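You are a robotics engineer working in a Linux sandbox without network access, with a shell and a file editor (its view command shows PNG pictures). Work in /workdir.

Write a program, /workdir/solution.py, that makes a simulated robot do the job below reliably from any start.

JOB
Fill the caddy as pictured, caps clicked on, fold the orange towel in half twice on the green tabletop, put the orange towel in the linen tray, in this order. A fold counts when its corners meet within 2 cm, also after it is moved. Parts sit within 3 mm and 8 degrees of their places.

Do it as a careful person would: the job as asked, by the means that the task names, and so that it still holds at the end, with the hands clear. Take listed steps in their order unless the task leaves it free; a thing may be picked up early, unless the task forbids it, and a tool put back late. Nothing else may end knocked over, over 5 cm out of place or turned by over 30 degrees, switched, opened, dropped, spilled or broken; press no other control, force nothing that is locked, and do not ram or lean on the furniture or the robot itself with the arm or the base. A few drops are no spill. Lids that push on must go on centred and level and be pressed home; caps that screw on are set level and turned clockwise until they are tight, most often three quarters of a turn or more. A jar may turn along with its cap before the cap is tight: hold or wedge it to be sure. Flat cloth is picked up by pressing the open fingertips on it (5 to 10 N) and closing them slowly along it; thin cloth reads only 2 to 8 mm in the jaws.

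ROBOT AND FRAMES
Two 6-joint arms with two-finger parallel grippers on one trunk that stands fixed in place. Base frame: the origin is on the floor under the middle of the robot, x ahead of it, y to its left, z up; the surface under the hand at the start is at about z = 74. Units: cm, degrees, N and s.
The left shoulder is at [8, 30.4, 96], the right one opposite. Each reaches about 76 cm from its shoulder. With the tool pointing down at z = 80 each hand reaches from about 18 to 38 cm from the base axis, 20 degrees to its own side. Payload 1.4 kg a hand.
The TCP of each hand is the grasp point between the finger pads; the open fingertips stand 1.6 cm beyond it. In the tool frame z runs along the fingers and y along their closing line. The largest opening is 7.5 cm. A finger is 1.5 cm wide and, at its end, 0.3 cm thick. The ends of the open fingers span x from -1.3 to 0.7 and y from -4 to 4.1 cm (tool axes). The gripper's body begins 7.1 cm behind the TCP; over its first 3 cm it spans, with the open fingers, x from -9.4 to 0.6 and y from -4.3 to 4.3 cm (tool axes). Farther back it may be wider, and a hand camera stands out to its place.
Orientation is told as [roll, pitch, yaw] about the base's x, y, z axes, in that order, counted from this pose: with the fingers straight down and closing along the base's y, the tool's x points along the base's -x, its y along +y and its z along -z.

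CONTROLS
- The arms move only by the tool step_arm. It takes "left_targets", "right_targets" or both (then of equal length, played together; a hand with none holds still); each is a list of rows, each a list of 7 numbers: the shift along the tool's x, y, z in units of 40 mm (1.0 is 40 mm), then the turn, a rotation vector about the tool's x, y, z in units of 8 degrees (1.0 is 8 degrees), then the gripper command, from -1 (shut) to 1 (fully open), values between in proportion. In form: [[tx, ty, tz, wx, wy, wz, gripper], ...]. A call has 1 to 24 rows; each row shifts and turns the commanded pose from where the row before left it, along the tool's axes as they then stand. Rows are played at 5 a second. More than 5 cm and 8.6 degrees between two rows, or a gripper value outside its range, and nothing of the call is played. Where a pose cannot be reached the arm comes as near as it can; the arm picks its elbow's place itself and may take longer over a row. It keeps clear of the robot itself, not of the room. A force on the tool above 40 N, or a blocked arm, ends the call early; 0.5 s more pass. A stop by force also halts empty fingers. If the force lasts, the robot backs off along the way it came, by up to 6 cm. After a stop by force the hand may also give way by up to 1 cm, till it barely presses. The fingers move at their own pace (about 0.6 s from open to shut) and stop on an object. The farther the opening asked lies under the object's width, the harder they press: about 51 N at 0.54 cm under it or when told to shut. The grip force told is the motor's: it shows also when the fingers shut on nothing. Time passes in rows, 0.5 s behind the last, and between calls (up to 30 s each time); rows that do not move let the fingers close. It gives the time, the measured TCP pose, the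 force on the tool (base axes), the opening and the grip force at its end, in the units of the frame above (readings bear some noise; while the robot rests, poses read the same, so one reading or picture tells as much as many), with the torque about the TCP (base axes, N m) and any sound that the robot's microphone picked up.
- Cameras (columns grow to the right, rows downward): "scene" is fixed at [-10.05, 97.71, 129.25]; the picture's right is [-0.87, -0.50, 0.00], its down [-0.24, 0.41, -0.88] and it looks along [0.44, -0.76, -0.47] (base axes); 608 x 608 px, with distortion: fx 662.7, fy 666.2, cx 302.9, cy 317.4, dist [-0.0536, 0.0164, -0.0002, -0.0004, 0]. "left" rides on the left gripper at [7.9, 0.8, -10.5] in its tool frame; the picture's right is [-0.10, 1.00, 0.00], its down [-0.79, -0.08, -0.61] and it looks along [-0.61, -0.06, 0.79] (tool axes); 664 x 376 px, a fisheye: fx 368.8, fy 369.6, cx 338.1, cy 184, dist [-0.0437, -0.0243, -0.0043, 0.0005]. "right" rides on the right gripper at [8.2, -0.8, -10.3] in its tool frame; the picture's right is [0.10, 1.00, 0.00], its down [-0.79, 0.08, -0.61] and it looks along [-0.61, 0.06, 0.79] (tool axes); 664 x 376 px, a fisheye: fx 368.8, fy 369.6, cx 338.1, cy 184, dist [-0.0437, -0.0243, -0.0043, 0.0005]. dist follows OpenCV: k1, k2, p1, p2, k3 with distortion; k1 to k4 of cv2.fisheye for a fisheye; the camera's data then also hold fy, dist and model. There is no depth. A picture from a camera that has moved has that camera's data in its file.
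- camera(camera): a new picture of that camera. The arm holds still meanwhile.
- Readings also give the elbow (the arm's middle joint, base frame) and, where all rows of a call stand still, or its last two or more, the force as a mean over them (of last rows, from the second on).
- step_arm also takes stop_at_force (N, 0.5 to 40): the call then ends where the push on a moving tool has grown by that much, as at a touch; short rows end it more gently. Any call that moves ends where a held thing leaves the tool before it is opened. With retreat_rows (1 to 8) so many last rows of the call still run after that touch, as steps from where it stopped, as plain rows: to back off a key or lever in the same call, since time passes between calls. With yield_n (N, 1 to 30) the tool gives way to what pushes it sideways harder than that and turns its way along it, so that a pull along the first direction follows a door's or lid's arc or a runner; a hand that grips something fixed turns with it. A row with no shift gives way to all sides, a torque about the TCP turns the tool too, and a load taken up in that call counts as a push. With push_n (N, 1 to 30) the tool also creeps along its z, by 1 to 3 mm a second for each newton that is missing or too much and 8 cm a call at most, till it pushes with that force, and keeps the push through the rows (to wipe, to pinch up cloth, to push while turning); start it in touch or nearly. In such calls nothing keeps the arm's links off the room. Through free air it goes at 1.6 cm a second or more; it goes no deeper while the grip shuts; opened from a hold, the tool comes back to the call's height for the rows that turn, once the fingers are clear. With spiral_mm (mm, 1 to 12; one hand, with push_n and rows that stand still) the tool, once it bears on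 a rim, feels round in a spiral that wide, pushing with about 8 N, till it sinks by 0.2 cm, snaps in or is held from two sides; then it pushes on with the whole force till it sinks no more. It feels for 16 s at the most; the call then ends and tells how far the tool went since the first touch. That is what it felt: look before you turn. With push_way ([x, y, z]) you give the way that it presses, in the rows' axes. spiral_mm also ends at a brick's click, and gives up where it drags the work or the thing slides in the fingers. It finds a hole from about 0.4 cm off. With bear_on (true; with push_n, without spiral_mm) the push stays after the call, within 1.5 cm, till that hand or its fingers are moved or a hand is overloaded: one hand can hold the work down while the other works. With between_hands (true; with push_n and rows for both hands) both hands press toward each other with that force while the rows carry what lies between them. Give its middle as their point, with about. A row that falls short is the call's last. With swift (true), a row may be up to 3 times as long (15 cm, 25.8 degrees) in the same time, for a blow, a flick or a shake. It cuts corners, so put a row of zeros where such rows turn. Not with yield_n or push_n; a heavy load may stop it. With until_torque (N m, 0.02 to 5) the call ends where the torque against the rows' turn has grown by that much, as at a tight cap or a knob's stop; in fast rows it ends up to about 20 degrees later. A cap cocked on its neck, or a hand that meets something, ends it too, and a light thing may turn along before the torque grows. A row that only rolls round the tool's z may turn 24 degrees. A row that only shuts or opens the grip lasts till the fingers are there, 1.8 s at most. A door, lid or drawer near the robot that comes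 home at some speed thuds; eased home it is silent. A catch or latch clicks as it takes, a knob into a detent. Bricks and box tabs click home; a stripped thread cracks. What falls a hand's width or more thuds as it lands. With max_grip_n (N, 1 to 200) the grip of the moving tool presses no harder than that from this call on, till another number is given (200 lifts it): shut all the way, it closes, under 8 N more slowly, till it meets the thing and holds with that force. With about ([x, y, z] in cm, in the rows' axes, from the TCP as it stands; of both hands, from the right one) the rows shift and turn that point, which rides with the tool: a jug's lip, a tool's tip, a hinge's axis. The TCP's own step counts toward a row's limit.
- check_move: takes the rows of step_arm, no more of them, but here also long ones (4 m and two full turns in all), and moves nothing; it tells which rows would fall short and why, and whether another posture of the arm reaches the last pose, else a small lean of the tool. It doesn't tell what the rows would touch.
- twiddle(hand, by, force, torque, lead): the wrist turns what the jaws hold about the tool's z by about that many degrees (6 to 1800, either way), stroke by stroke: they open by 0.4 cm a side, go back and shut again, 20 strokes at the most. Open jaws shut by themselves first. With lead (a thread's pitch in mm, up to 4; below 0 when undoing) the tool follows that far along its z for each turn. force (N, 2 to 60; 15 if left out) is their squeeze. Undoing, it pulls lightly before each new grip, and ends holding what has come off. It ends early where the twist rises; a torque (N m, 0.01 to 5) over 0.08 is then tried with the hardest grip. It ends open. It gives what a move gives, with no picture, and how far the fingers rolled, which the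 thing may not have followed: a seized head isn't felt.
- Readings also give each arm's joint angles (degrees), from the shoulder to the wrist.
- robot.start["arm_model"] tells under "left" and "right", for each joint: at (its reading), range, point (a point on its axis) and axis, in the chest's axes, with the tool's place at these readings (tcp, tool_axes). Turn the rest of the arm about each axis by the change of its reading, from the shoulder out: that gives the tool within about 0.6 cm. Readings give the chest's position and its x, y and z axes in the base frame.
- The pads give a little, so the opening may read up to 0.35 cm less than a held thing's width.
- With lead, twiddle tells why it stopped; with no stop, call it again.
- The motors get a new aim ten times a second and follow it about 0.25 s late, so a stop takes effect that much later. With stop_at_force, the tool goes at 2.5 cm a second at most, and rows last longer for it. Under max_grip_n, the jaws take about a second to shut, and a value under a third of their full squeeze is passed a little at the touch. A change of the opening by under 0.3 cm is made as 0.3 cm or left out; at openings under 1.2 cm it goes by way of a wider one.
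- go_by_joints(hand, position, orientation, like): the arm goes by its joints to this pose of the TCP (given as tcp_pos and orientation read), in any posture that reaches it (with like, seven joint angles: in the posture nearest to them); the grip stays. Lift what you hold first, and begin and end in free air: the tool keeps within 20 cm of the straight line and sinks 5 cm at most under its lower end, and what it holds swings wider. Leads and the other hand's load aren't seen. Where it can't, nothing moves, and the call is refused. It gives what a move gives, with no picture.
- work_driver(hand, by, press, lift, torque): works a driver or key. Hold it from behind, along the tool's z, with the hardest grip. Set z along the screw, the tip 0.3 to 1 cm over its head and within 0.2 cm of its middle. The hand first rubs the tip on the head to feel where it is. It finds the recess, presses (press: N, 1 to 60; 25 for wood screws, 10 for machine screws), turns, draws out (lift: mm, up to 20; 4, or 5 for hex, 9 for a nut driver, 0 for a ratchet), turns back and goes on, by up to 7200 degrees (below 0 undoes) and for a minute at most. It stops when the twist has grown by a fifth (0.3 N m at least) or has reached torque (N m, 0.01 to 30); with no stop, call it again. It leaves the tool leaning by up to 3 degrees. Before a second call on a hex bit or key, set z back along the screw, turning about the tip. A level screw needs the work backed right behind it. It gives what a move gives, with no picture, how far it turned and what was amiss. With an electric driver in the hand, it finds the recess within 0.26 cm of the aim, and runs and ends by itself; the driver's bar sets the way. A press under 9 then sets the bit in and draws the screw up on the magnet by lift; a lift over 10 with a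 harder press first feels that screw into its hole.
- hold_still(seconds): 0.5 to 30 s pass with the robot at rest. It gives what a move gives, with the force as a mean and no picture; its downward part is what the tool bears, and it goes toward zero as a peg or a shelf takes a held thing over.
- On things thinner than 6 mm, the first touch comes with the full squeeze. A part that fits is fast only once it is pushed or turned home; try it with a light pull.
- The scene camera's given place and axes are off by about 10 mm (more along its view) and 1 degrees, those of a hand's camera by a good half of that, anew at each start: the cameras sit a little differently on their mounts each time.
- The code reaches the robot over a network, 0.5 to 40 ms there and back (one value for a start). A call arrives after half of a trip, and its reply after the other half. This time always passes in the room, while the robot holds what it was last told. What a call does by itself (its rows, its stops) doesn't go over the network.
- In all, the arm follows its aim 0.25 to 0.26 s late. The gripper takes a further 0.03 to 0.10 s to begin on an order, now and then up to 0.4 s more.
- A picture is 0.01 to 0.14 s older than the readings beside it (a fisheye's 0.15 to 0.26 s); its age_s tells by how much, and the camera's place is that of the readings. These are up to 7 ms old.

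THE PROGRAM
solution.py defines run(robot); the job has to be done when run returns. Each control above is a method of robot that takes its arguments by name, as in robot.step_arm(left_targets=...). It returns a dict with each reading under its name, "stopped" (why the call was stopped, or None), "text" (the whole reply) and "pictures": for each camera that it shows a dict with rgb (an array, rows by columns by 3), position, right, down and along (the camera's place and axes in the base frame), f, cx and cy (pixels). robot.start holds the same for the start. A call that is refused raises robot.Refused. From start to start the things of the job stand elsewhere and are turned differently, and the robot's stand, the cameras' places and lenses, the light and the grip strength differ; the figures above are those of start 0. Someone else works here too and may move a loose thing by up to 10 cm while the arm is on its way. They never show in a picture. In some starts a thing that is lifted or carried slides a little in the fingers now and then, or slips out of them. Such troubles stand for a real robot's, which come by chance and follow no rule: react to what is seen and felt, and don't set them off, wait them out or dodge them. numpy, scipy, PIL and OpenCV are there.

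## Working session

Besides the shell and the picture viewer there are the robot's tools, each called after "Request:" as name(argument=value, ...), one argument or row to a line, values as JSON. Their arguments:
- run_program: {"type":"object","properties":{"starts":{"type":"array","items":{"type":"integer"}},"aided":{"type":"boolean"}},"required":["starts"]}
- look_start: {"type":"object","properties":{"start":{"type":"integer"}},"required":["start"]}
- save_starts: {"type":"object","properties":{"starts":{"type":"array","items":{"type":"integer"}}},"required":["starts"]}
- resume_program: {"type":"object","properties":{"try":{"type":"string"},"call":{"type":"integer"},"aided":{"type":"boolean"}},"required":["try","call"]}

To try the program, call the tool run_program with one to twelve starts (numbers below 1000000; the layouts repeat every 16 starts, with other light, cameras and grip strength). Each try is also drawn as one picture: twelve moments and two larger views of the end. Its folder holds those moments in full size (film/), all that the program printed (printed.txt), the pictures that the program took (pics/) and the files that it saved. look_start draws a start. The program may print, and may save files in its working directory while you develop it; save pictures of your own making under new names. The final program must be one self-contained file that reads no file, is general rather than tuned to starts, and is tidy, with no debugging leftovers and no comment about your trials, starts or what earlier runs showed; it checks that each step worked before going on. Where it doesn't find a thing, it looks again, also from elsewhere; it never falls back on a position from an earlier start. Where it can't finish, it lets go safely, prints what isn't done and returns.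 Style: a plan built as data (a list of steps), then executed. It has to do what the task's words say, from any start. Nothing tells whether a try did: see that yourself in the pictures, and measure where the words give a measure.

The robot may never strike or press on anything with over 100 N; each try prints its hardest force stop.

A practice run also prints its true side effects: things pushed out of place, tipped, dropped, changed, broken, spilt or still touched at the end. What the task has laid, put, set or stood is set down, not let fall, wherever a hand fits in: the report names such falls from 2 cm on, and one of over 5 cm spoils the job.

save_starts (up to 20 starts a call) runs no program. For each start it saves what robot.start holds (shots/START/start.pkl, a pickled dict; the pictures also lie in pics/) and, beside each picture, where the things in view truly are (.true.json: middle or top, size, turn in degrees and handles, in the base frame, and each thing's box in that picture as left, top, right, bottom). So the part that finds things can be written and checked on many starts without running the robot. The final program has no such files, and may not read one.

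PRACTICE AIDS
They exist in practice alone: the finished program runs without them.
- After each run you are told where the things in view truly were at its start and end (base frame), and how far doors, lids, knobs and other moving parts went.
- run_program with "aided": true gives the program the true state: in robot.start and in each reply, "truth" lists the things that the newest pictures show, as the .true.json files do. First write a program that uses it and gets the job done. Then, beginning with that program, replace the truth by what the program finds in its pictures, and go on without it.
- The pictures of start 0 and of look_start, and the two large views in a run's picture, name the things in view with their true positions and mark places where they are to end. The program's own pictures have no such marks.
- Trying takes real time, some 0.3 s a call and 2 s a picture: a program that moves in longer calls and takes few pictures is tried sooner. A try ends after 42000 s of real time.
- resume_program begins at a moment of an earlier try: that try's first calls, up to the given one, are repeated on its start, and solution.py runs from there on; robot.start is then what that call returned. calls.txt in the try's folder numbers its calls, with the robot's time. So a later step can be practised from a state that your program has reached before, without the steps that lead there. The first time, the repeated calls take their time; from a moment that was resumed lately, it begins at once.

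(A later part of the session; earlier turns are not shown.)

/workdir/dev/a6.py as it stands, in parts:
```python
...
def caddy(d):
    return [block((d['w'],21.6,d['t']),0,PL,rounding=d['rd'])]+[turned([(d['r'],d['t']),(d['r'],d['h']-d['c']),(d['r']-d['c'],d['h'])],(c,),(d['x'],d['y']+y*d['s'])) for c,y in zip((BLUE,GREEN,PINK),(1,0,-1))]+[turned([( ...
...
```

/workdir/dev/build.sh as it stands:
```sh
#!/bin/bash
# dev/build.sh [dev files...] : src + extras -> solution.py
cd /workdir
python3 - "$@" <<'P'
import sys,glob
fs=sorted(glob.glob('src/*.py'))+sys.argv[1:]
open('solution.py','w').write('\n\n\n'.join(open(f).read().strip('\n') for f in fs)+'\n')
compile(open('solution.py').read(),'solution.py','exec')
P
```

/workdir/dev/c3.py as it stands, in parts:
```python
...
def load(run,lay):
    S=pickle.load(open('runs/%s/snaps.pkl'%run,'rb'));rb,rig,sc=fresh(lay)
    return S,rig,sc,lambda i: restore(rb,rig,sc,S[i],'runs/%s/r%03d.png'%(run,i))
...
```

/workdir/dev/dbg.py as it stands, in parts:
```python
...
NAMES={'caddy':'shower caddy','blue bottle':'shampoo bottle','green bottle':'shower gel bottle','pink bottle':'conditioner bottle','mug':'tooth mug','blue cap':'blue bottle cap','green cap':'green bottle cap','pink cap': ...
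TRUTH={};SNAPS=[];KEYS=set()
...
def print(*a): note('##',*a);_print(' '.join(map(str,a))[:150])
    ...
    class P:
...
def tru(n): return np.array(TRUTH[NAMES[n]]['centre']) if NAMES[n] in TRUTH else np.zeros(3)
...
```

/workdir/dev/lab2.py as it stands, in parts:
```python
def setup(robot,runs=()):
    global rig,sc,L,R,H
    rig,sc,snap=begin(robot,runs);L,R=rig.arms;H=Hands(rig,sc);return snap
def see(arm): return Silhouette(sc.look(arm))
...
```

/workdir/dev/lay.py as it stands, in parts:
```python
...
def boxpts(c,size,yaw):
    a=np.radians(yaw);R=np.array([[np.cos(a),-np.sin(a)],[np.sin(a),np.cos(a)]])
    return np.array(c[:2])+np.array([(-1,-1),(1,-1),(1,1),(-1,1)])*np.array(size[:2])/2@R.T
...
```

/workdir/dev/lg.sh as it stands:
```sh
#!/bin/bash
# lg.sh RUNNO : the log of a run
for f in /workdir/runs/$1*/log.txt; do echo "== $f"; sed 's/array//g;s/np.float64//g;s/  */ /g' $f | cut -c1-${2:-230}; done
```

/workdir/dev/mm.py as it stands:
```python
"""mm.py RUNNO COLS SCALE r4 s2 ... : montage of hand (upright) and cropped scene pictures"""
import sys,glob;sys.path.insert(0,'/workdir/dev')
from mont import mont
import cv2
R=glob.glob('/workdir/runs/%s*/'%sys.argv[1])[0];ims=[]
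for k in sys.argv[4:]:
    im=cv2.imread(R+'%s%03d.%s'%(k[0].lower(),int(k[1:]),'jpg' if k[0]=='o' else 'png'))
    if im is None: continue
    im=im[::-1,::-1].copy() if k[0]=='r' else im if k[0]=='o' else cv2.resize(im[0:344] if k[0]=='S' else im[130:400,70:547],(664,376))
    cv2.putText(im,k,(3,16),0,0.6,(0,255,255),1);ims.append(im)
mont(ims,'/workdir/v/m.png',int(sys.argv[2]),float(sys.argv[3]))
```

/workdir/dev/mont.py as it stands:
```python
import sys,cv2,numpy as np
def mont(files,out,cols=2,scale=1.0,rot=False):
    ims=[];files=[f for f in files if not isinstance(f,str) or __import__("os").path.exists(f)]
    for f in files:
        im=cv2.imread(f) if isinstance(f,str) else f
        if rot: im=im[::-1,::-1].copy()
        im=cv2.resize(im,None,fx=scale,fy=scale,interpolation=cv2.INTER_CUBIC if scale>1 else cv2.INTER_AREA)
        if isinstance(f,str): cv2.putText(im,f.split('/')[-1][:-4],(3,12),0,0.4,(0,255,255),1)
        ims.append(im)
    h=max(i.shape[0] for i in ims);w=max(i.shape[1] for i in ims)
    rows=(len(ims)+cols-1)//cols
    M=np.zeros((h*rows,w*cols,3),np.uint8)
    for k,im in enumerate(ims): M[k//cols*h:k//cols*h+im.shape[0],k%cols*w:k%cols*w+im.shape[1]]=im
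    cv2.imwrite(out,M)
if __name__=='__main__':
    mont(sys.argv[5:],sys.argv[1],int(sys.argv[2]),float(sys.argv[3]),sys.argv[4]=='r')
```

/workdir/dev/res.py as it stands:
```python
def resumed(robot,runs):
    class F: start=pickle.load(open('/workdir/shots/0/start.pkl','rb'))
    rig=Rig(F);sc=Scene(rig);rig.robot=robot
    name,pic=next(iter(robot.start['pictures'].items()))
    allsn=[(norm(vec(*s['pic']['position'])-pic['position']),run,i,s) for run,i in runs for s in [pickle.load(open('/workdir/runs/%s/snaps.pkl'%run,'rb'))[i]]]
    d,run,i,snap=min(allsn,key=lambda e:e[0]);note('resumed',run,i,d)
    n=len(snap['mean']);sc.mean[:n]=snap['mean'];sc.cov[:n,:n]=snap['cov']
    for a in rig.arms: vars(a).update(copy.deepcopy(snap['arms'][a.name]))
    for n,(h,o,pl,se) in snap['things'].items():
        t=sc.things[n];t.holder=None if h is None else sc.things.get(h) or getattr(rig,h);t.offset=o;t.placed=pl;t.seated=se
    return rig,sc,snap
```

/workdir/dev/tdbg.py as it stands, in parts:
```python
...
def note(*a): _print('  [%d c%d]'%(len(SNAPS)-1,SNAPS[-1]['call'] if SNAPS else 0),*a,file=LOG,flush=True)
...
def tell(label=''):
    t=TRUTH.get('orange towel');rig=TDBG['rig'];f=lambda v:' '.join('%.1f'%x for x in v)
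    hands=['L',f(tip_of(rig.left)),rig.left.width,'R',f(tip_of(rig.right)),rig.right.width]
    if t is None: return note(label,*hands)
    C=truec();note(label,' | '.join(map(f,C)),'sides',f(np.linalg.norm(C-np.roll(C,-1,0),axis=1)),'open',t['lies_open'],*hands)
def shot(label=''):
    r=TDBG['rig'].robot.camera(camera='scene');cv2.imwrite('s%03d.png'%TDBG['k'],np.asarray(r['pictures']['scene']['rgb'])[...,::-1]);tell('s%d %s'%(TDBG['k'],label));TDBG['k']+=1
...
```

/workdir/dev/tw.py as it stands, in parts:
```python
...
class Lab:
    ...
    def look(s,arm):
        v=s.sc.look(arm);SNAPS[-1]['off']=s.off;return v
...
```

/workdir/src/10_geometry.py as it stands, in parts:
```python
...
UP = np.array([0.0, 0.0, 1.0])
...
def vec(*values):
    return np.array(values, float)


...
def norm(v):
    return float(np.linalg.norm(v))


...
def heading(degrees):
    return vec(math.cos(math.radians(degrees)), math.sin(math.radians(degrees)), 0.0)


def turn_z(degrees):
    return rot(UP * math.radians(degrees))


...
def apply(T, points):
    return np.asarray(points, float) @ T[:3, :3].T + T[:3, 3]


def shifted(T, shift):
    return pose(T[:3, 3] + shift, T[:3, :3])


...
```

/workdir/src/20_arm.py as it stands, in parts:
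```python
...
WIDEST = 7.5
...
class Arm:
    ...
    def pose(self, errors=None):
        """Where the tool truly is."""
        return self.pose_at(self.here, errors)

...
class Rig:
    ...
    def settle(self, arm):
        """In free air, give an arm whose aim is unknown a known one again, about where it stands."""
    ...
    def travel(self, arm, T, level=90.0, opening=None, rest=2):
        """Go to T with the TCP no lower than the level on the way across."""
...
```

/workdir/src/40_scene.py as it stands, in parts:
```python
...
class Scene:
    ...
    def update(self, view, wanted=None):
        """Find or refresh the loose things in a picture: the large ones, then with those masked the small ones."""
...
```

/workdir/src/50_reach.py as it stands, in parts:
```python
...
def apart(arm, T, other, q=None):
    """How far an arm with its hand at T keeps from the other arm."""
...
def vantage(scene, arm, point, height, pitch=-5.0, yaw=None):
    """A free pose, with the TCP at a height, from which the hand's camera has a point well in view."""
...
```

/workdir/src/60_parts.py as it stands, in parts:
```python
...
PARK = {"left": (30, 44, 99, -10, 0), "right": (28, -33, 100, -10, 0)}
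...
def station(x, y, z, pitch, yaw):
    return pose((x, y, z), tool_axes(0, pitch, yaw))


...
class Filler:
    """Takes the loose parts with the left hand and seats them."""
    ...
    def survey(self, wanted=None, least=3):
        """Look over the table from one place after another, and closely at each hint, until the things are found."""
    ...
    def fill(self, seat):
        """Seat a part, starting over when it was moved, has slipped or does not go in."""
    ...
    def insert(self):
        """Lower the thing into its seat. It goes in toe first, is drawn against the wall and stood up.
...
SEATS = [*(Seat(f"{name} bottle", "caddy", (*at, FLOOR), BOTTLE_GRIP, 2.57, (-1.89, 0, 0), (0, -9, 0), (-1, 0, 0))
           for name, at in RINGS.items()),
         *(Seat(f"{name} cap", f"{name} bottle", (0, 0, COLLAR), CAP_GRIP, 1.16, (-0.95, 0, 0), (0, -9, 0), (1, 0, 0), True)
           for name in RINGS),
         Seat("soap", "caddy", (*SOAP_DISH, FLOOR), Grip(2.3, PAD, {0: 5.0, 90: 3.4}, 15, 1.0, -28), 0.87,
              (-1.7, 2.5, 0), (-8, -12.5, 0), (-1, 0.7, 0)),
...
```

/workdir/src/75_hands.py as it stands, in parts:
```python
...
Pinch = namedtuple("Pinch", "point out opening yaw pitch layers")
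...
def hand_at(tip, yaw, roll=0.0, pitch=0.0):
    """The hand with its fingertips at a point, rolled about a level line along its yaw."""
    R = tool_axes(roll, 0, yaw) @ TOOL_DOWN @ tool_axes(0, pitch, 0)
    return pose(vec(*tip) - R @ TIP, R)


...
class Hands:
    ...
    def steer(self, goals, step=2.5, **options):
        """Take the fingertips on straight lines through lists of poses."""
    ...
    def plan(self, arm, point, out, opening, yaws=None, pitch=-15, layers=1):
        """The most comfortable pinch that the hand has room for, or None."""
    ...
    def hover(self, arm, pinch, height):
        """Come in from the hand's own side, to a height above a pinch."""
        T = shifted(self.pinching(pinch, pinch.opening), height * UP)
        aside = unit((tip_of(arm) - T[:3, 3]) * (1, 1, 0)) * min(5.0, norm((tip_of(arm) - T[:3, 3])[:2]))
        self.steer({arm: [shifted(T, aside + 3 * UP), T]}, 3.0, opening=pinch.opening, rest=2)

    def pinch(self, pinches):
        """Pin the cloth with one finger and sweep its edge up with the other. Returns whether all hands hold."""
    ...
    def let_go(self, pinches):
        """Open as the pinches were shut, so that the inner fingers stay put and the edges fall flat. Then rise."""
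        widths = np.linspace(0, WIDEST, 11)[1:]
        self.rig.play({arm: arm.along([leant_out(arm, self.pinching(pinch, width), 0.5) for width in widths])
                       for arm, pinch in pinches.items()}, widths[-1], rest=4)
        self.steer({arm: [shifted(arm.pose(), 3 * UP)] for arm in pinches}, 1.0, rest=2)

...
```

Request:
resume_program(
  try="046_start5",
  call=179,
  aided=true,
)

```text
start 5: the program ran to its end; ended at 340 s after 25 calls; force stops 0; side effects: none; picture: runs/048_start5/film.png
truly, at the start (base frame, cm): shampoo bottle middle [40.8, 48.7, 79.1], turned -102.0 degrees; shower gel bottle middle [39.7, 38.6, 79.1], turned -61.0 degrees; conditioner bottle middle [42.8, 18.5, 79.1], turned 176.0 degrees; tooth mug middle [32.6, 51.9, 77.5], turned 15.0 degrees; guest soap middle [33.6, 62.7, 75.1], turned -150.0 degrees; small nail brush middle [26.9, 22.4, 75.2], turned -50.0 degrees; shower coin middle [42.4, 28.9, 75.8], turned -113.0 degrees; blue bottle cap middle [49.3, 56.6, 75.0], turned 50.0 degrees; green bottle cap middle [35.4, 31.1, 75.0], turned 165.0 degrees; pink bottle cap middle [29.6, 39.9, 75.0], turned 172.0 degrees; orange towel middle [50.1, -6.4, 76.1], its own corners [[49.3, -0.8, 74.2], [58.5, -14.3, 74.3], [51.1, -19.2, 75.3], [43.6, 4.9, 74.3]], 26% lying open; green tabletop top [57.0, 4.0, 74.0], turned 90.0 degrees; kit basket top [39.9, -37.8, 74.4], turned -92.0 degrees; token holder middle [42.6, 28.8, 74.7], turned -113.0 degrees; linen tray middle [39.9, -37.8, 76.2], turned -92.0 degrees
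truly, at the end (base frame, cm): shampoo bottle middle [40.8, 48.7, 79.1], turned -102.0 degrees; shower gel bottle middle [39.7, 38.6, 79.1], turned -61.0 degrees; conditioner bottle middle [42.8, 18.5, 79.1], turned 176.0 degrees; tooth mug middle [32.6, 51.9, 77.5], turned 15.0 degrees; guest soap middle [33.6, 62.7, 75.1], turned -150.0 degrees; small nail brush middle [26.9, 22.4, 75.2], turned -50.0 degrees; blue bottle cap middle [49.3, 56.6, 75.0], turned 50.0 degrees; green bottle cap middle [35.4, 31.1, 75.0], turned 165.0 degrees; pink bottle cap middle [29.6, 39.9, 75.0], turned 172.0 degrees; orange towel middle [42.1, -38.0, 75.7], its own corners [[54.2, -34.9, 74.7], [53.9, -30.7, 74.9], [54.3, -31.0, 75.9], [54.8, -33.7, 76.2]], 27% lying open; green tabletop top [57.0, 4.0, 74.0], turned 90.0 degrees; kit basket top [39.9, -37.8, 74.4], turned -92.0 degrees; linen tray middle [39.9, -37.8, 76.2], turned -92.0 degrees; shower caddy middle [55.0, 41.5, 75.7], turned -90.0 degrees
```

```bash
cd /workdir; dev/lg.sh 048 200 | tail -12; python3 dev/mm.py 048 3 0.6 r0 r1 s0 s1 s2 s3 r2 s4 r3
```

```text
== /workdir/runs/048_start5/log.txt
 [-1 c0] resumed 046_start5 8 0.017320508075690456
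 [-1 c0] APART 1.9995687201879713
 [-1 c0] Pinch(point=([ 42.75, -16.43, 74. ]), out=([ 0.1 , -0.99, -0. ]), opening=7.5, yaw=6, pitch=-5, layers=3.4)
 [0 c183] pinched [('right', ([ 42.75, -16.43]), 6, -5, 0.99)] [0.99]
 [1 c188] 34.1 1.8 74.3 | 32.3 2.1 74.3 | 32.6 1.4 75.0 | 34.2 1.4 76.2 sides 1.8 1.0 2.0 1.9 open 0.24 L 27.0 29.9 96.8 7.49 R 42.7 -16.6 76.0 0.99
 [1 c188] s0 hang 40.9 0.0 81.2 | 37.0 1.8 81.6 | 36.7 3.0 81.9 | 38.3 3.8 83.1 sides 4.3 1.3 2.2 5.0 open 0.07 L 27.0 29.9 96.8 7.49 R 40.1 0.8 103.4 0.91
 [1 c188] s1 over 52.0 -35.5 82.8 | 55.8 -31.8 83.7 | 57.1 -31.8 84.1 | 57.5 -32.9 85.5 sides 5.4 1.4 1.8 6.7 open 0.07 L 27.0 29.9 96.8 7.49 R 53.6 -39.1 105.0 0.91
 [1 c188] s2 54.7 -35.2 74.7 | 54.4 -31.0 74.9 | 54.8 -31.2 75.9 | 55.2 -34.3 78.8 sides 4.2 1.1 4.3 4.2 open 0.16 L 27.0 29.9 96.8 7.49 R 41.4 -38.9 87.4 0.87
 [1 c188] s3 54.5 -35.1 74.7 | 54.2 -30.9 74.9 | 54.6 -31.2 76.0 | 54.9 -34.1 78.2 sides 4.2 1.2 3.7 3.7 open 0.25 L 27.0 29.9 96.8 7.49 R 33.5 -38.4 76.7 0.87
 [2 c199] s4 free 54.2 -34.9 74.7 | 53.9 -30.7 74.9 | 54.3 -31.0 75.9 | 54.8 -33.7 76.2 sides 4.2 1.1 2.8 2.0 open 0.27 L 27.0 29.9 96.8 7.49 R 30.3 -38.6 80.1 7.49
```

View /workdir/v/m.png

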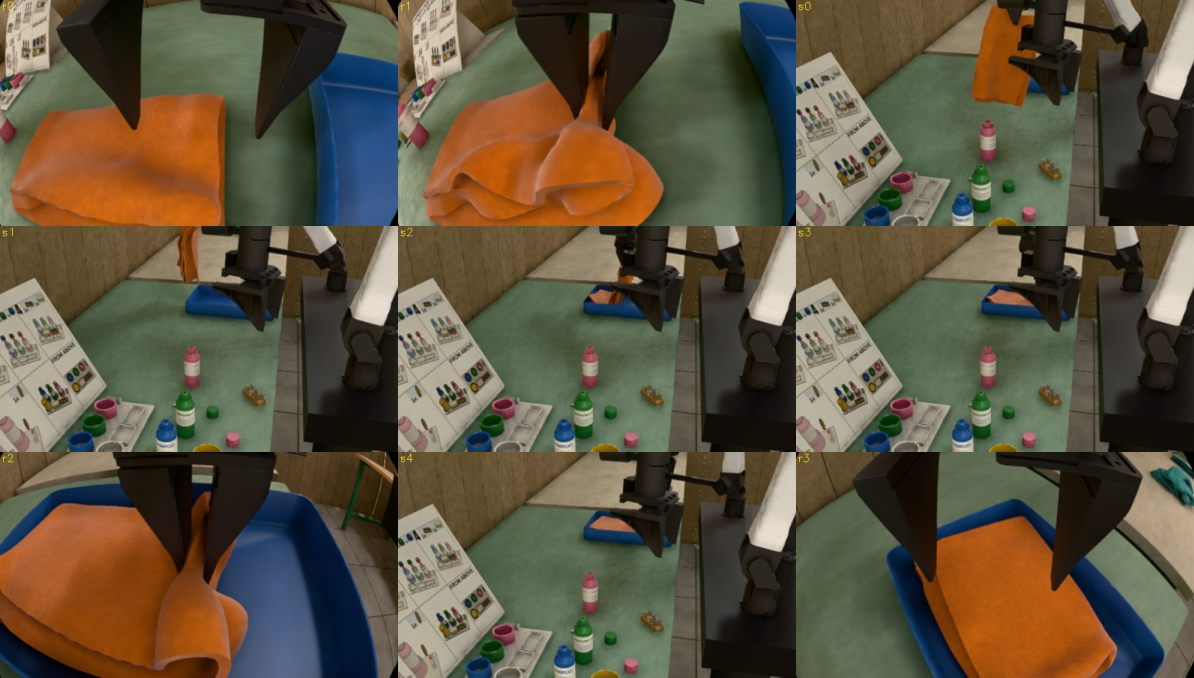

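```bash
cd /workdir
cat > dev/e28.py <<'E'
def body(robot):
    setup(robot,['046_start5'])
    H.steer({L:[shifted(L.pose(),(0,3,12))],R:[shifted(R.pose(),(0,0,8))]});rig.travel(L,station(22,40,104,0,0),93)
    c=vec(40.7,1.6,74);f=heading(6);u=heading(96)
    p=H.plan(R,c-5.3*u,u,7.5,[6],-5,3.4);note(p);H.hover(R,p,4.5);see(R)
    H.pinch({R:p});see(R);tell()
    H.steer({R:[hand_at(c-7*u+8*UP,6),hand_at(c-12*u+16*UP,6),hand_at(c-20*u+23*UP,6),hand_at(c-23*u+30*UP,6)]},1.5,rest=5);shot('hang')
    T=pose((40.9,-38.8,74),turn_z(-2));yaw=-2
    end=apply(T,(-12.5+5.3,0,0.4));d=heading(yaw);h=21
    def at(s,z): return hand_at(end+s*d+z*UP,yaw+90,0,-10)
    H.steer({R:[at(h-2,31)]},1.5,rest=8);shot('over')
    H.steer({R:[at(h-2,h+1),at(h-7,h-2),at(h-14,h-8)]},1.2);shot()
    H.steer({R:[at(2.5,7),at(0,2.6)]},1.2);shot();see(R)
    H.let_go({R:Pinch(end+2.0*UP,-d,7,yaw+90,-10,2)});shot('free');see(R)
    H.steer({R:[shifted(R.pose(),6*UP),vantage(sc,R,apply(T,(-12,-7,0)),86,0,60)]},rest=2);see(R)
E
dev/build.sh dev/dbg.py dev/res.py dev/tdbg.py dev/lab2.py dev/e28.py
```

```text
(no output)
```

Request:
resume_program(
  try="046_start5",
  call=179,
  aided=true,
)

```text
start 5: the program ran to its end; ended at 338 s after 26 calls; force stops 0; side effects: none; picture: runs/049_start5/film.png
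truly, at the start (base frame, cm): shampoo bottle middle [40.8, 48.7, 79.1], turned -102.0 degrees; shower gel bottle middle [39.7, 38.6, 79.1], turned -61.0 degrees; conditioner bottle middle [42.8, 18.5, 79.1], turned 176.0 degrees; tooth mug middle [32.6, 51.9, 77.5], turned 15.0 degrees; guest soap middle [33.6, 62.7, 75.1], turned -150.0 degrees; small nail brush middle [26.9, 22.4, 75.2], turned -50.0 degrees; shower coin middle [42.4, 28.9, 75.8], turned -113.0 degrees; blue bottle cap middle [49.3, 56.6, 75.0], turned 50.0 degrees; green bottle cap middle [35.4, 31.1, 75.0], turned 165.0 degrees; pink bottle cap middle [29.6, 39.9, 75.0], turned 172.0 degrees; orange towel middle [50.1, -6.4, 76.1], its own corners [[49.3, -0.8, 74.2], [58.5, -14.3, 74.3], [51.1, -19.2, 75.3], [43.6, 4.9, 74.3]], 26% lying open; green tabletop top [57.0, 4.0, 74.0], turned 90.0 degrees; kit basket top [39.9, -37.8, 74.4], turned -92.0 degrees; token holder middle [42.6, 28.8, 74.7], turned -113.0 degrees; linen tray middle [39.9, -37.8, 76.2], turned -92.0 degrees
truly, at the end (base frame, cm): shampoo bottle middle [40.8, 48.7, 79.1], turned -102.0 degrees; shower gel bottle middle [39.7, 38.6, 79.1], turned -61.0 degrees; conditioner bottle middle [42.8, 18.5, 79.1], turned 176.0 degrees; tooth mug middle [32.6, 51.9, 77.5], turned 15.0 degrees; guest soap middle [33.6, 62.7, 75.1], turned -150.0 degrees; small nail brush middle [26.9, 22.4, 75.2], turned -50.0 degrees; blue bottle cap middle [49.3, 56.6, 75.0], turned 50.0 degrees; green bottle cap middle [35.4, 31.1, 75.0], turned 165.0 degrees; pink bottle cap middle [29.6, 39.9, 75.0], turned 172.0 degrees; orange towel middle [40.6, -36.3, 75.7], its own corners [[31.0, -42.9, 74.7], [29.4, -44.3, 74.7], [28.9, -43.7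, 75.1], [29.0, -41.2, 76.9]], 26% lying open; green tabletop top [57.0, 4.0, 74.0], turned 90.0 degrees; kit basket top [39.9, -37.8, 74.4], turned -92.0 degrees; linen tray middle [39.9, -37.8, 76.2], turned -92.0 degrees
```

```bash
cd /workdir; dev/lg.sh 049 200 | tail -9; python3 dev/mm.py 049 3 0.6 r0 r1 s0 s1 s2 r2 r3 r4
```

```text
 [-1 c0] APART 1.9995687201879713
 [-1 c0] Pinch(point=([41.25, -3.67, 74. ]), out=([-0.1 , 0.99, 0. ]), opening=7.5, yaw=6, pitch=-5, layers=3.4)
 [0 c183] pinched [('right', ([41.25, -3.67]), 6, -5, 1.25)] [1.29]
 [1 c188] 36.7 0.4 76.1 | 35.4 1.8 76.8 | 34.8 1.1 78.0 | 36.1 -0.3 80.8 sides 2.0 1.5 3.4 4.8 open 0.23 L 22.1 40.0 102.6 7.49 R 41.4 -3.3 76.1 1.25
 [1 c188] s0 hang 38.1 -18.6 103.2 | 36.9 -17.8 104.7 | 36.7 -18.7 105.8 | 38.1 -21.0 108.3 sides 2.1 1.4 3.7 5.6 open 0.07 L 22.1 40.0 102.6 7.49 R 43.0 -21.8 103.5 1.25
 [1 c188] s1 over 51.9 -42.4 104.4 | 50.4 -43.8 105.0 | 50.8 -43.7 106.3 | 51.7 -42.1 110.1 sides 2.1 1.4 4.2 5.7 open 0.08 L 22.1 40.0 102.6 7.49 R 52.3 -39.5 105.2 1.22
 [1 c188] s2 41.3 -42.3 86.2 | 40.1 -43.8 87.3 | 40.9 -43.8 88.4 | 43.2 -42.0 92.2 sides 2.2 1.4 4.8 6.3 open 0.14 L 22.1 40.0 102.6 7.49 R 41.3 -38.9 87.2 1.18
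 [1 c188] s3 33.2 -41.8 76.4 | 32.4 -43.7 77.5 | 33.1 -43.4 78.5 | 35.2 -41.9 81.9 sides 2.3 1.3 4.3 5.9 open 0.22 L 22.1 40.0 102.6 7.49 R 33.8 -38.6 76.9 1.18
 [2 c199] s4 free 31.0 -42.9 74.7 | 29.4 -44.3 74.7 | 28.9 -43.7 75.1 | 29.0 -41.2 76.9 sides 2.1 0.9 3.1 3.4 open 0.26 L 22.1 40.0 102.6 7.49 R 30.0 -38.5 80.1 7.49
```

View /workdir/v/m.png

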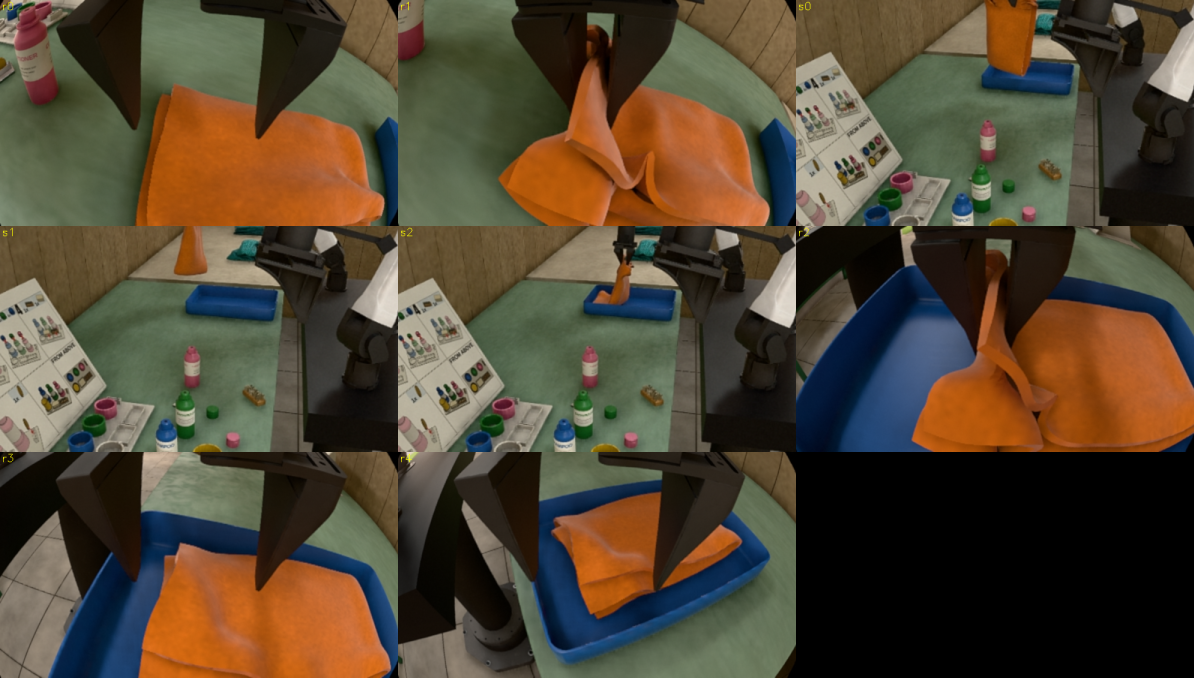

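```bash
cd /workdir
cat dev/lay.py; python3 -c "
import pickle
L=pickle.load(open('dev/LAY.pkl','rb'));print(type(L),len(L));print(str(L[0])[:600])"
```

```text
import json,numpy as np,cv2
def layout(k):
    T={}
    for c in ('scene','right','left'):
        for t in json.load(open(f'/workdir/shots/{k}/pics/000_{c}.true.json'))['things']: T[t['name']]=t
    return T
def boxpts(c,size,yaw):
    a=np.radians(yaw);R=np.array([[np.cos(a),-np.sin(a)],[np.sin(a),np.cos(a)]])
    return np.array(c[:2])+np.array([(-1,-1),(1,-1),(1,1),(-1,1)])*np.array(size[:2])/2@R.T
if __name__=='__main__':
  ims=[]
  for k in range(16):
    T=layout(k);S=3.2;im=np.full((int(85*S),int(125*S),3),255,np.uint8)
    px=lambda p: np.rint(np.c_[(50-np.atleast_2d(p)[:,1])*S,(90-np.atleast_2d(p)[:,0])*S]).astype(np.int32)
    tb=T.get('green tabletop');cad=T.get('shower caddy')
    cc=cad['centre'][:2] if cad else (np.array(tb['top'][:2])+(-2,37.5))
    cv2.fillPoly(im,[px(boxpts(np.array(cc)+(2,-37.5),(132,68),90))],(200,230,200))
    cv2.fillPoly(im,[px(boxpts(cc,(21.6,12.4),90))],(150,150,150))
    lf=T.get('leaflet')
    cv2.fillPoly(im,[px(boxpts(np.array(cc)+(20,-2) if not lf else lf['centre'],(44,20),lf['yaw'] if lf else 90))],(220,220,255) if lf else (235,235,235))
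    cv2.fillPoly(im,[px(boxpts((0,0),(31,90),0))],(60,60,60))
    for n,col in (('linen tray',(255,120,0)),('token holder',(0,0,0))):
        if n in T: cv2.fillPoly(im,[px(boxpts(T[n]['centre'],T[n]['size'],T[n]['yaw']))],col)
    t=T['orange towel'];cv2.polylines(im,[px(np.array(t['own_corners']))],True,(0,120,255),2)
    for y in (30.4,-30.4): cv2.circle(im,tuple(px([8,y])[0]),int(54*S),(0,0,255),1)
    cv2.rectangle(im,tuple(px([87,-25])[0]),tuple(px([88,-70])[0]),(0,0,0),-1)
    cv2.putText(im,str(k),(3,15),0,0.6,(0,0,0),2);ims.append(cv2.copyMakeBorder(im,1,1,1,1,0))
    if lf: print(k,lf,cc)
  cv2.imwrite('/workdir/v/m.png',np.vstack([np.hstack(ims[i:i+4]) for i in range(0,16,4)]))
<class 'list'> 16
{'tray': [37.0, -36.2, -8.0], 'holder': [28.5, 24.2], 'caddy': [45.0, 36.5], 'front': 13.0, 'towel': [40.3, -12.3]}
```

```bash
cd /workdir; cat > dev/lay2.py <<'E'
import pickle,numpy as np,cv2,sys
sys.path.insert(0,'/workdir/dev');from lay import boxpts
LAY=pickle.load(open('/workdir/dev/LAY.pkl','rb'));S=2.7
px=lambda p: np.rint(np.c_[(62-np.atleast_2d(p)[:,1])*S,(85-np.atleast_2d(p)[:,0])*S]).astype(np.int32)
def draw(extra=None):
  ims=[]
  for k,l in enumerate(LAY):
    im=np.full((int(78*S),int(135*S),3),255,np.uint8);cc=np.array(l['caddy'])
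    cv2.fillPoly(im,[px(boxpts(cc+(2,-37.5),(132,68),90))],(200,230,200))
    cv2.fillPoly(im,[px(boxpts(cc,(21.6,12.4),90))],(150,150,150))
    cv2.fillPoly(im,[px(boxpts(cc+(20,-2),(52,20),90))],(235,235,255))
    cv2.fillPoly(im,[px(boxpts((0,0),(31,90),0))],(60,60,60))
    cv2.fillPoly(im,[px(boxpts(l['tray'],(31,21),l['tray'][2]))],(255,120,0))
    cv2.circle(im,tuple(px(l['holder'])[0]),int(2*S),(0,0,0),-1);cv2.circle(im,tuple(px(l['towel'])[0]),int(3*S),(0,120,255),-1)
    for y in (30.4,-30.4): cv2.circle(im,tuple(px([8,y])[0]),int(54*S),(0,0,255),1)
    if extra: extra(k,im)
    cv2.putText(im,str(k),(3,15),0,0.6,(0,0,0),2);ims.append(cv2.copyMakeBorder(im,1,1,1,1,0))
  cv2.imwrite('/workdir/v/m.png',np.vstack([np.hstack(ims[i:i+4]) for i in range(0,16,4)]))
if __name__=='__main__':
  draw(lambda k,im: cv2.polylines(im,[px(boxpts((78,-40),(15,50),0))],True,(0,120,255),1) if k==0 else 0)
  for k,l in enumerate(LAY): print(k,*[np.round(v).astype(int).tolist() for v in l.values()])
E
python3 dev/lay2.py
```

```text
0 [37, -36, -8] [28, 24] [45, 36] 13 [40, -12]
1 [41, -39, -18] [33, 28] [50, 36] 18 [41, -12]
2 [50, -45, 6] [46, 12] [50, 26] 18 [43, -16]
3 [37, -48, -2] [31, 18] [50, 26] 18 [49, -19]
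4 [51, -46, 19] [51, 10] [55, 32] 23 [44, -6]
5 [40, -38, -2] [43, 29] [55, 42] 23 [50, -6]
6 [42, -57, 13] [27, 7] [50, 22] 18 [49, -18]
7 [48, -46, 1] [51, 6] [60, 26] 28 [55, -14]
8 [49, -40, -6] [43, 13] [55, 32] 23 [51, -11]
9 [54, -44, 13] [42, 10] [60, 32] 28 [53, -15]
10 [56, -46, 9] [34, 15] [60, 36] 28 [48, -10]
11 [52, -50, -11] [53, 10] [60, 32] 28 [47, -17]
12 [46, -58, 19] [47, 2] [50, 22] 18 [40, -24]
13 [43, -33, -2] [38, 25] [55, 36] 23 [50, -11]
14 [42, -44, 24] [28, 15] [45, 36] 13 [46, -6]
15 [50, -52, -10] [38, 20] [50, 32] 18 [44, -14]
```

View /workdir/v/m.png

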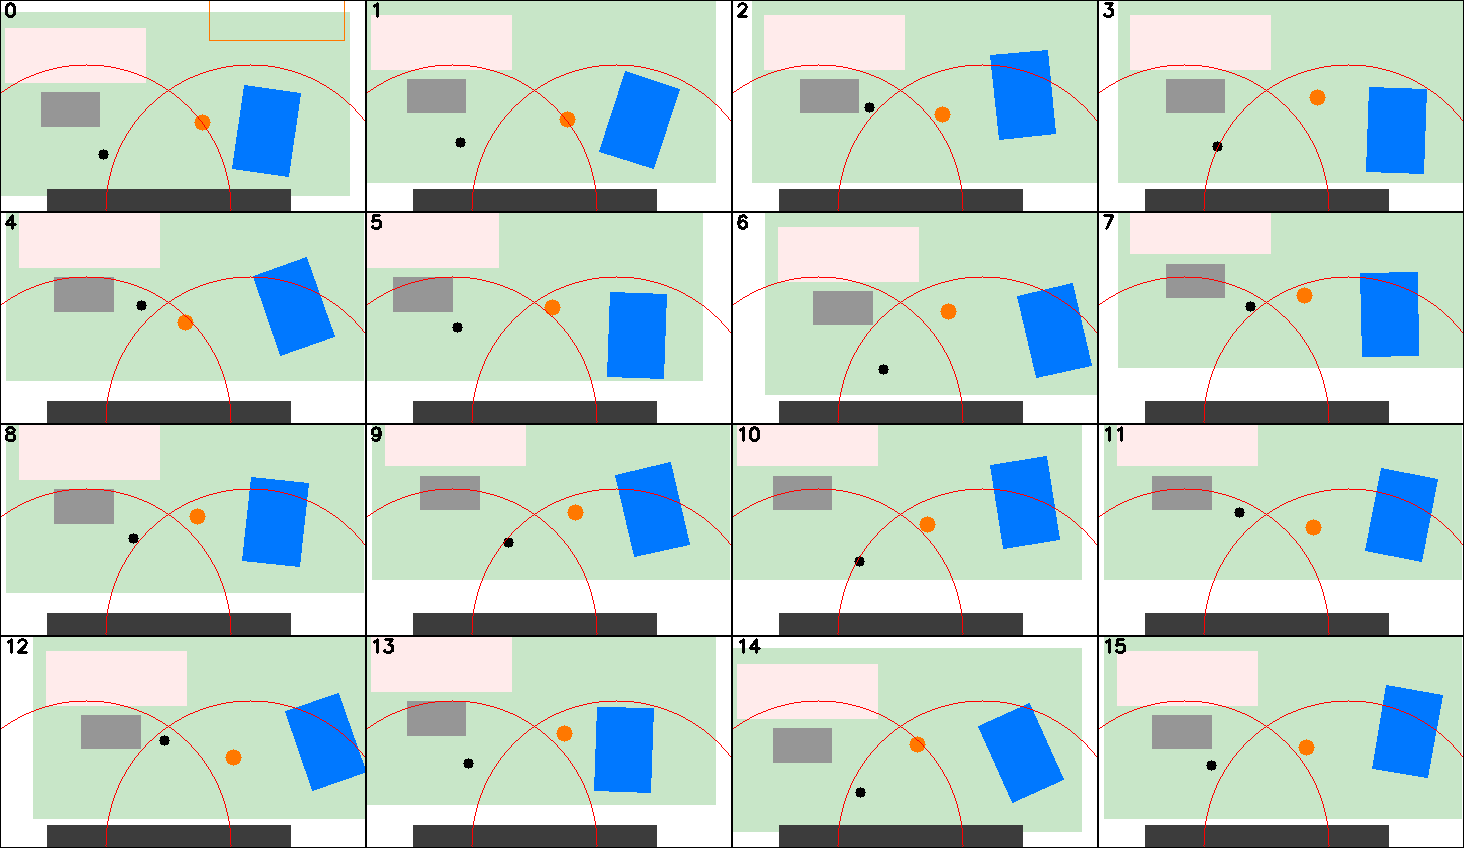

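```bash
cd /workdir; cat > dev/lay3.py <<'E'
import sys;sys.path.insert(0,'/workdir/dev')
from lay2 import *
def boxgap(P,c,size,yaw):
    a=np.radians(yaw);R=np.array([[np.cos(a),-np.sin(a)],[np.sin(a),np.cos(a)]])
    o=np.abs((P-np.array(c[:2]))@R)-np.array(size)/2
    return np.linalg.norm(np.maximum(o,0),axis=-1)+np.minimum(o.max(-1),0)
G=np.stack(np.meshgrid(np.linspace(-9,9,10),np.linspace(-25,25,26)),-1).reshape(-1,2)
C=np.stack(np.meshgrid(np.arange(26,56.),np.arange(-30,20.)),-1).reshape(-1,2)
best={}
for k,l in enumerate(LAY):
    cc=np.array(l['caddy']);out=[]
    for yaw in range(-50,51,5):
        a=np.radians(yaw);R=np.array([[np.cos(a),-np.sin(a)],[np.sin(a),np.cos(a)]]);P=C[:,None]+G@R.T
        g=np.min([boxgap(P,cc,(21.6,12.4),90)-3,boxgap(P,cc+(20,-2),(58,22),90)-1,boxgap(P,l['tray'],(31,21),l['tray'][2]),np.linalg.norm(P-l['holder'],axis=-1)-2.2,P[...,0]-max(l['front'],17)+1.5],0).min(1)
        rad=lambda p,s: np.linalg.norm(C+R@p-(8,30.4*s),axis=-1)
        own=np.max([rad((d,23.5*s),s) for s in(1,-1) for d in(-5,5)],0);near=np.min([rad((d,23.5*s),s) for s in(1,-1) for d in(-5,5)],0)
        over=np.minimum(rad((0,-20),1),rad((0,20),-1))
        ok=(own<52)&(near>19)&(over<56)&(rad((0,0),-1)<50)
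        g=np.where(ok,g,-9);i=g.argmax();out.append((g[i],yaw,C[i],over[i]))
    b=max(out,key=lambda o:min(o[0],5)-abs(o[1])/30);best[k]=b
    print(k,'yaw0 %.1f'%out[10][0],'best %.1f'%b[0],b[1:3],round(b[3]))
draw(lambda k,im: cv2.polylines(im,[px(boxpts(best[k][2],(18,50),best[k][1]))],True,(0,120,255),2))
E
python3 dev/lay3.py
```

```text
0 yaw0 -1.9 best 0.0 (35, array([40., -1.])) 50
1 yaw0 -0.7 best 2.1 (30, array([42., -1.])) 53
2 yaw0 0.8 best 2.8 (5, array([31., -8.])) 47
3 yaw0 0.3 best 1.1 (5, array([ 32., -10.])) 46
4 yaw0 3.5 best 3.5 (0, array([34., -9.])) 49
5 yaw0 1.5 best 1.5 (0, array([32.,  0.])) 56
6 yaw0 0.7 best 1.8 (-15, array([ 36., -18.])) 46
7 yaw0 1.5 best 1.5 (0, array([38., -8.])) 52
8 yaw0 0.5 best 0.5 (0, array([31.,  0.])) 55
9 yaw0 -1.2 best -0.8 (-5, array([38., -8.])) 53
10 yaw0 0.3 best 0.8 (10, array([ 50., -10.])) 56
11 yaw0 2.5 best 2.5 (0, array([38., -9.])) 51
12 yaw0 4.3 best 4.3 (0, array([ 30., -20.])) 38
13 yaw0 -1.4 best -0.8 (-5, array([33.,  7.])) 49
14 yaw0 0.3 best 1.5 (-10, array([37., -5.])) 56
15 yaw0 3.2 best 3.5 (-5, array([ 43., -11.])) 54
```

```bash
cd /workdir; cat > dev/e29.py <<'E'
def body(robot):
    setup(robot);F=Filler(rig,sc)
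    for a in rig.arms: rig.settle(a)
    rig.travel(R,station(*PARK['right']),95)
    F.survey()
    for seat in SEATS:
        note(seat.thing)
        try: F.fill(seat);note('TRUE rel',tru(seat.thing)-tru(seat.base),TRUTH.get(NAMES[seat.thing],{}).get('tilt'),'caddy',tru('caddy'))
        except Trouble as e: print('TROUBLE',e)
    rig.travel(L,station(*PARK['left']),93)
    for st in ((32,-8,96,-5,50),(36,0,92,-10,30),(28,-30,100,5,-20),(32,-45,95,10,0),(27,-20,98,0,20)):
        rig.travel(R,station(*st),93,WIDEST);v=sc.look(R);note([t.name for t in sc.update(v)])
    sc.look(R);note('end',sc.tray.spot,sc.things['coin holder'].spot,sc.caddy.spot)
E
dev/build.sh dev/dbg.py dev/res.py dev/tdbg.py dev/lab2.py dev/e29.py
```

```text
(no output)
```

Request:
run_program(
  starts=[36,47],
  aided=true,
)

```text
start 36: the program ran to its end; ended at 426 s after 255 calls; force stops 0; side effects: none; picture: runs/050_start36/film.png
truly, at the start (base frame, cm): shampoo bottle middle [27.8, 17.7, 79.1], turned 49.0 degrees; shower gel bottle middle [33.2, 44.6, 79.1], turned -77.0 degrees; conditioner bottle middle [30.1, 26.5, 79.1], turned -146.0 degrees; tooth mug middle [29.7, 38.2, 77.5], turned -1.0 degrees; guest soap middle [31.7, 8.3, 75.1], turned 63.0 degrees; small nail brush middle [45.9, 48.0, 75.2], turned 119.0 degrees; shower coin middle [50.6, 10.3, 75.8], turned -77.0 degrees; blue bottle cap middle [47.5, 15.9, 75.0], turned -74.0 degrees; green bottle cap middle [40.4, 38.8, 75.0], turned 72.0 degrees; pink bottle cap middle [36.2, 20.1, 75.0], turned 7.0 degrees; orange towel middle [44.5, -6.0, 76.1], its own corners [[42.2, -0.8, 74.2], [54.1, -11.9, 74.3], [48.3, -18.4, 74.7], [35.1, 3.6, 74.3]], 25% lying open; green tabletop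 top [57.0, -6.0, 74.0], turned 90.0 degrees; kit basket top [50.6, -46.2, 74.4], turned -71.0 degrees; token holder middle [50.8, 10.3, 74.7], turned -77.0 degrees; shower caddy middle [55.0, 31.5, 75.7], turned -90.0 degrees
truly, at the end (base frame, cm): shampoo bottle middle [58.1, 38.7, 79.9], turned 83.0 degrees; shower gel bottle middle [58.2, 32.5, 79.9], turned -97.0 degrees; conditioner bottle middle [58.2, 26.3, 79.9], turned -146.0 degrees; tooth mug middle [51.9, 39.2, 78.3], turned -10.0 degrees; guest soap middle [51.8, 33.2, 75.9], turned 91.0 degrees; small nail brush middle [51.8, 26.5, 76.1], turned 91.0 degrees; shower coin middle [58.4, 21.8, 76.1], turned -89.0 degrees; blue bottle cap middle [58.1, 38.7, 84.9], turned -54.0 degrees; green bottle cap middle [58.2, 32.5, 84.9], turned 62.0 degrees; pink bottle cap middle [58.2, 26.3, 84.9], turned 18.0 degrees; orange towel middle [44.5, -6.0, 76.1], its own corners [[42.2, -0.8, 74.2], [54.1, -11.9, 74.3], [48.3, -18.4, 74.7], [35.1, 3.6, 74.3]], 25% lying open; green tabletop top [57.0, -6.0, 74.0], turned 90.0 degrees; kit basket top [50.6, -46.2, 74.4], turned -71.0 degrees; shower caddy middle [54.9, 31.5, 75.7], turned -90.0 degrees; linen tray middle [50.6, -46.2, 76.2], turned -71.0 degrees; token holder middle [50.7, 10.6, 74.7], turned -77.0 degrees

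start 47: the program ran to its end; ended at 1015 s after 720 calls; force stops 0; side effects: none; picture: runs/050_start47/film.png
truly, at the start (base frame, cm): shampoo bottle middle [39.3, 37.6, 79.1], turned -32.0 degrees; shower gel bottle middle [27.0, 47.1, 79.1], turned 113.0 degrees; conditioner bottle middle [40.3, 49.6, 79.1], turned -78.0 degrees; tooth mug middle [30.5, 37.0, 77.5], turned -167.0 degrees; guest soap middle [26.8, 3.6, 75.1], turned -59.0 degrees; small nail brush middle [25.6, 23.9, 75.2], turned -86.0 degrees; shower coin middle [37.3, 20.4, 75.8], turned -89.0 degrees; blue bottle cap middle [28.8, 12.5, 75.0], turned 46.0 degrees; green bottle cap middle [51.6, 3.2, 75.0], turned 12.0 degrees; pink bottle cap middle [36.2, 13.8, 75.0], turned 152.0 degrees; orange towel middle [44.2, -14.5, 76.1], its own corners [[42.1, -9.2, 74.2], [54.1, -20.2, 74.3], [48.1, -26.5, 75.5], [35.1, -5.1, 74.3]], 25% lying open; green tabletop top [52.0, -6.0, 74.0], turned 90.0 degrees; kit basket top [50.1, -52.0, 74.4], turned -100.0 degrees; token holder middle [37.5, 20.4, 74.7], turned -89.0 degrees; shower caddy middle [50.0, 31.5, 75.7], turned -90.0 degrees; leaflet middle [69.1, 22.9, 87.3], turned -87.0 degrees
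truly, at the end (base frame, cm): shampoo bottle middle [52.4, 38.6, 79.9], turned -40.0 degrees; shower gel bottle middle [51.7, 32.4, 79.9], turned 93.0 degrees; conditioner bottle middle [51.0, 26.3, 79.9], turned -104.0 degrees; tooth mug middle [46.2, 39.9, 78.3], turned 176.0 degrees; guest soap middle [45.4, 33.8, 75.9], turned 83.0 degrees; small nail brush middle [44.5, 27.2, 76.1], turned 83.0 degrees; shower coin middle [38.3, 18.1, 74.4], turned 91.0 degrees; blue bottle cap middle [52.4, 38.6, 84.9], turned 89.0 degrees; green bottle cap middle [51.7, 32.4, 84.9], turned 28.0 degrees; pink bottle cap middle [51.0, 26.3, 84.9], turned 167.0 degrees; orange towel middle [44.2, -14.5, 76.1], its own corners [[42.1, -9.2, 74.2], [54.1, -20.2, 74.3], [48.1, -26.5, 75.5], [35.1, -5.1, 74.3]], 25% lying open; green tabletop top [52.0, -6.0, 74.0], turned 90.0 degrees; kit basket top [50.1, -52.0, 74.4], turned -100.0 degrees; shower caddy middle [48.3, 31.8, 75.7], turned -97.0 degrees; token holder middle [38.6, 20.5, 74.7], turned -89.0 degrees
coin: it does not go in
coin: it does not go in
coin: it does not go in
coin: it does not go in
coin: the fingers missed it
coin: it does not go in
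coin: it does not go in
coin: it does not go in
TROUBLE the arm did not follow
```

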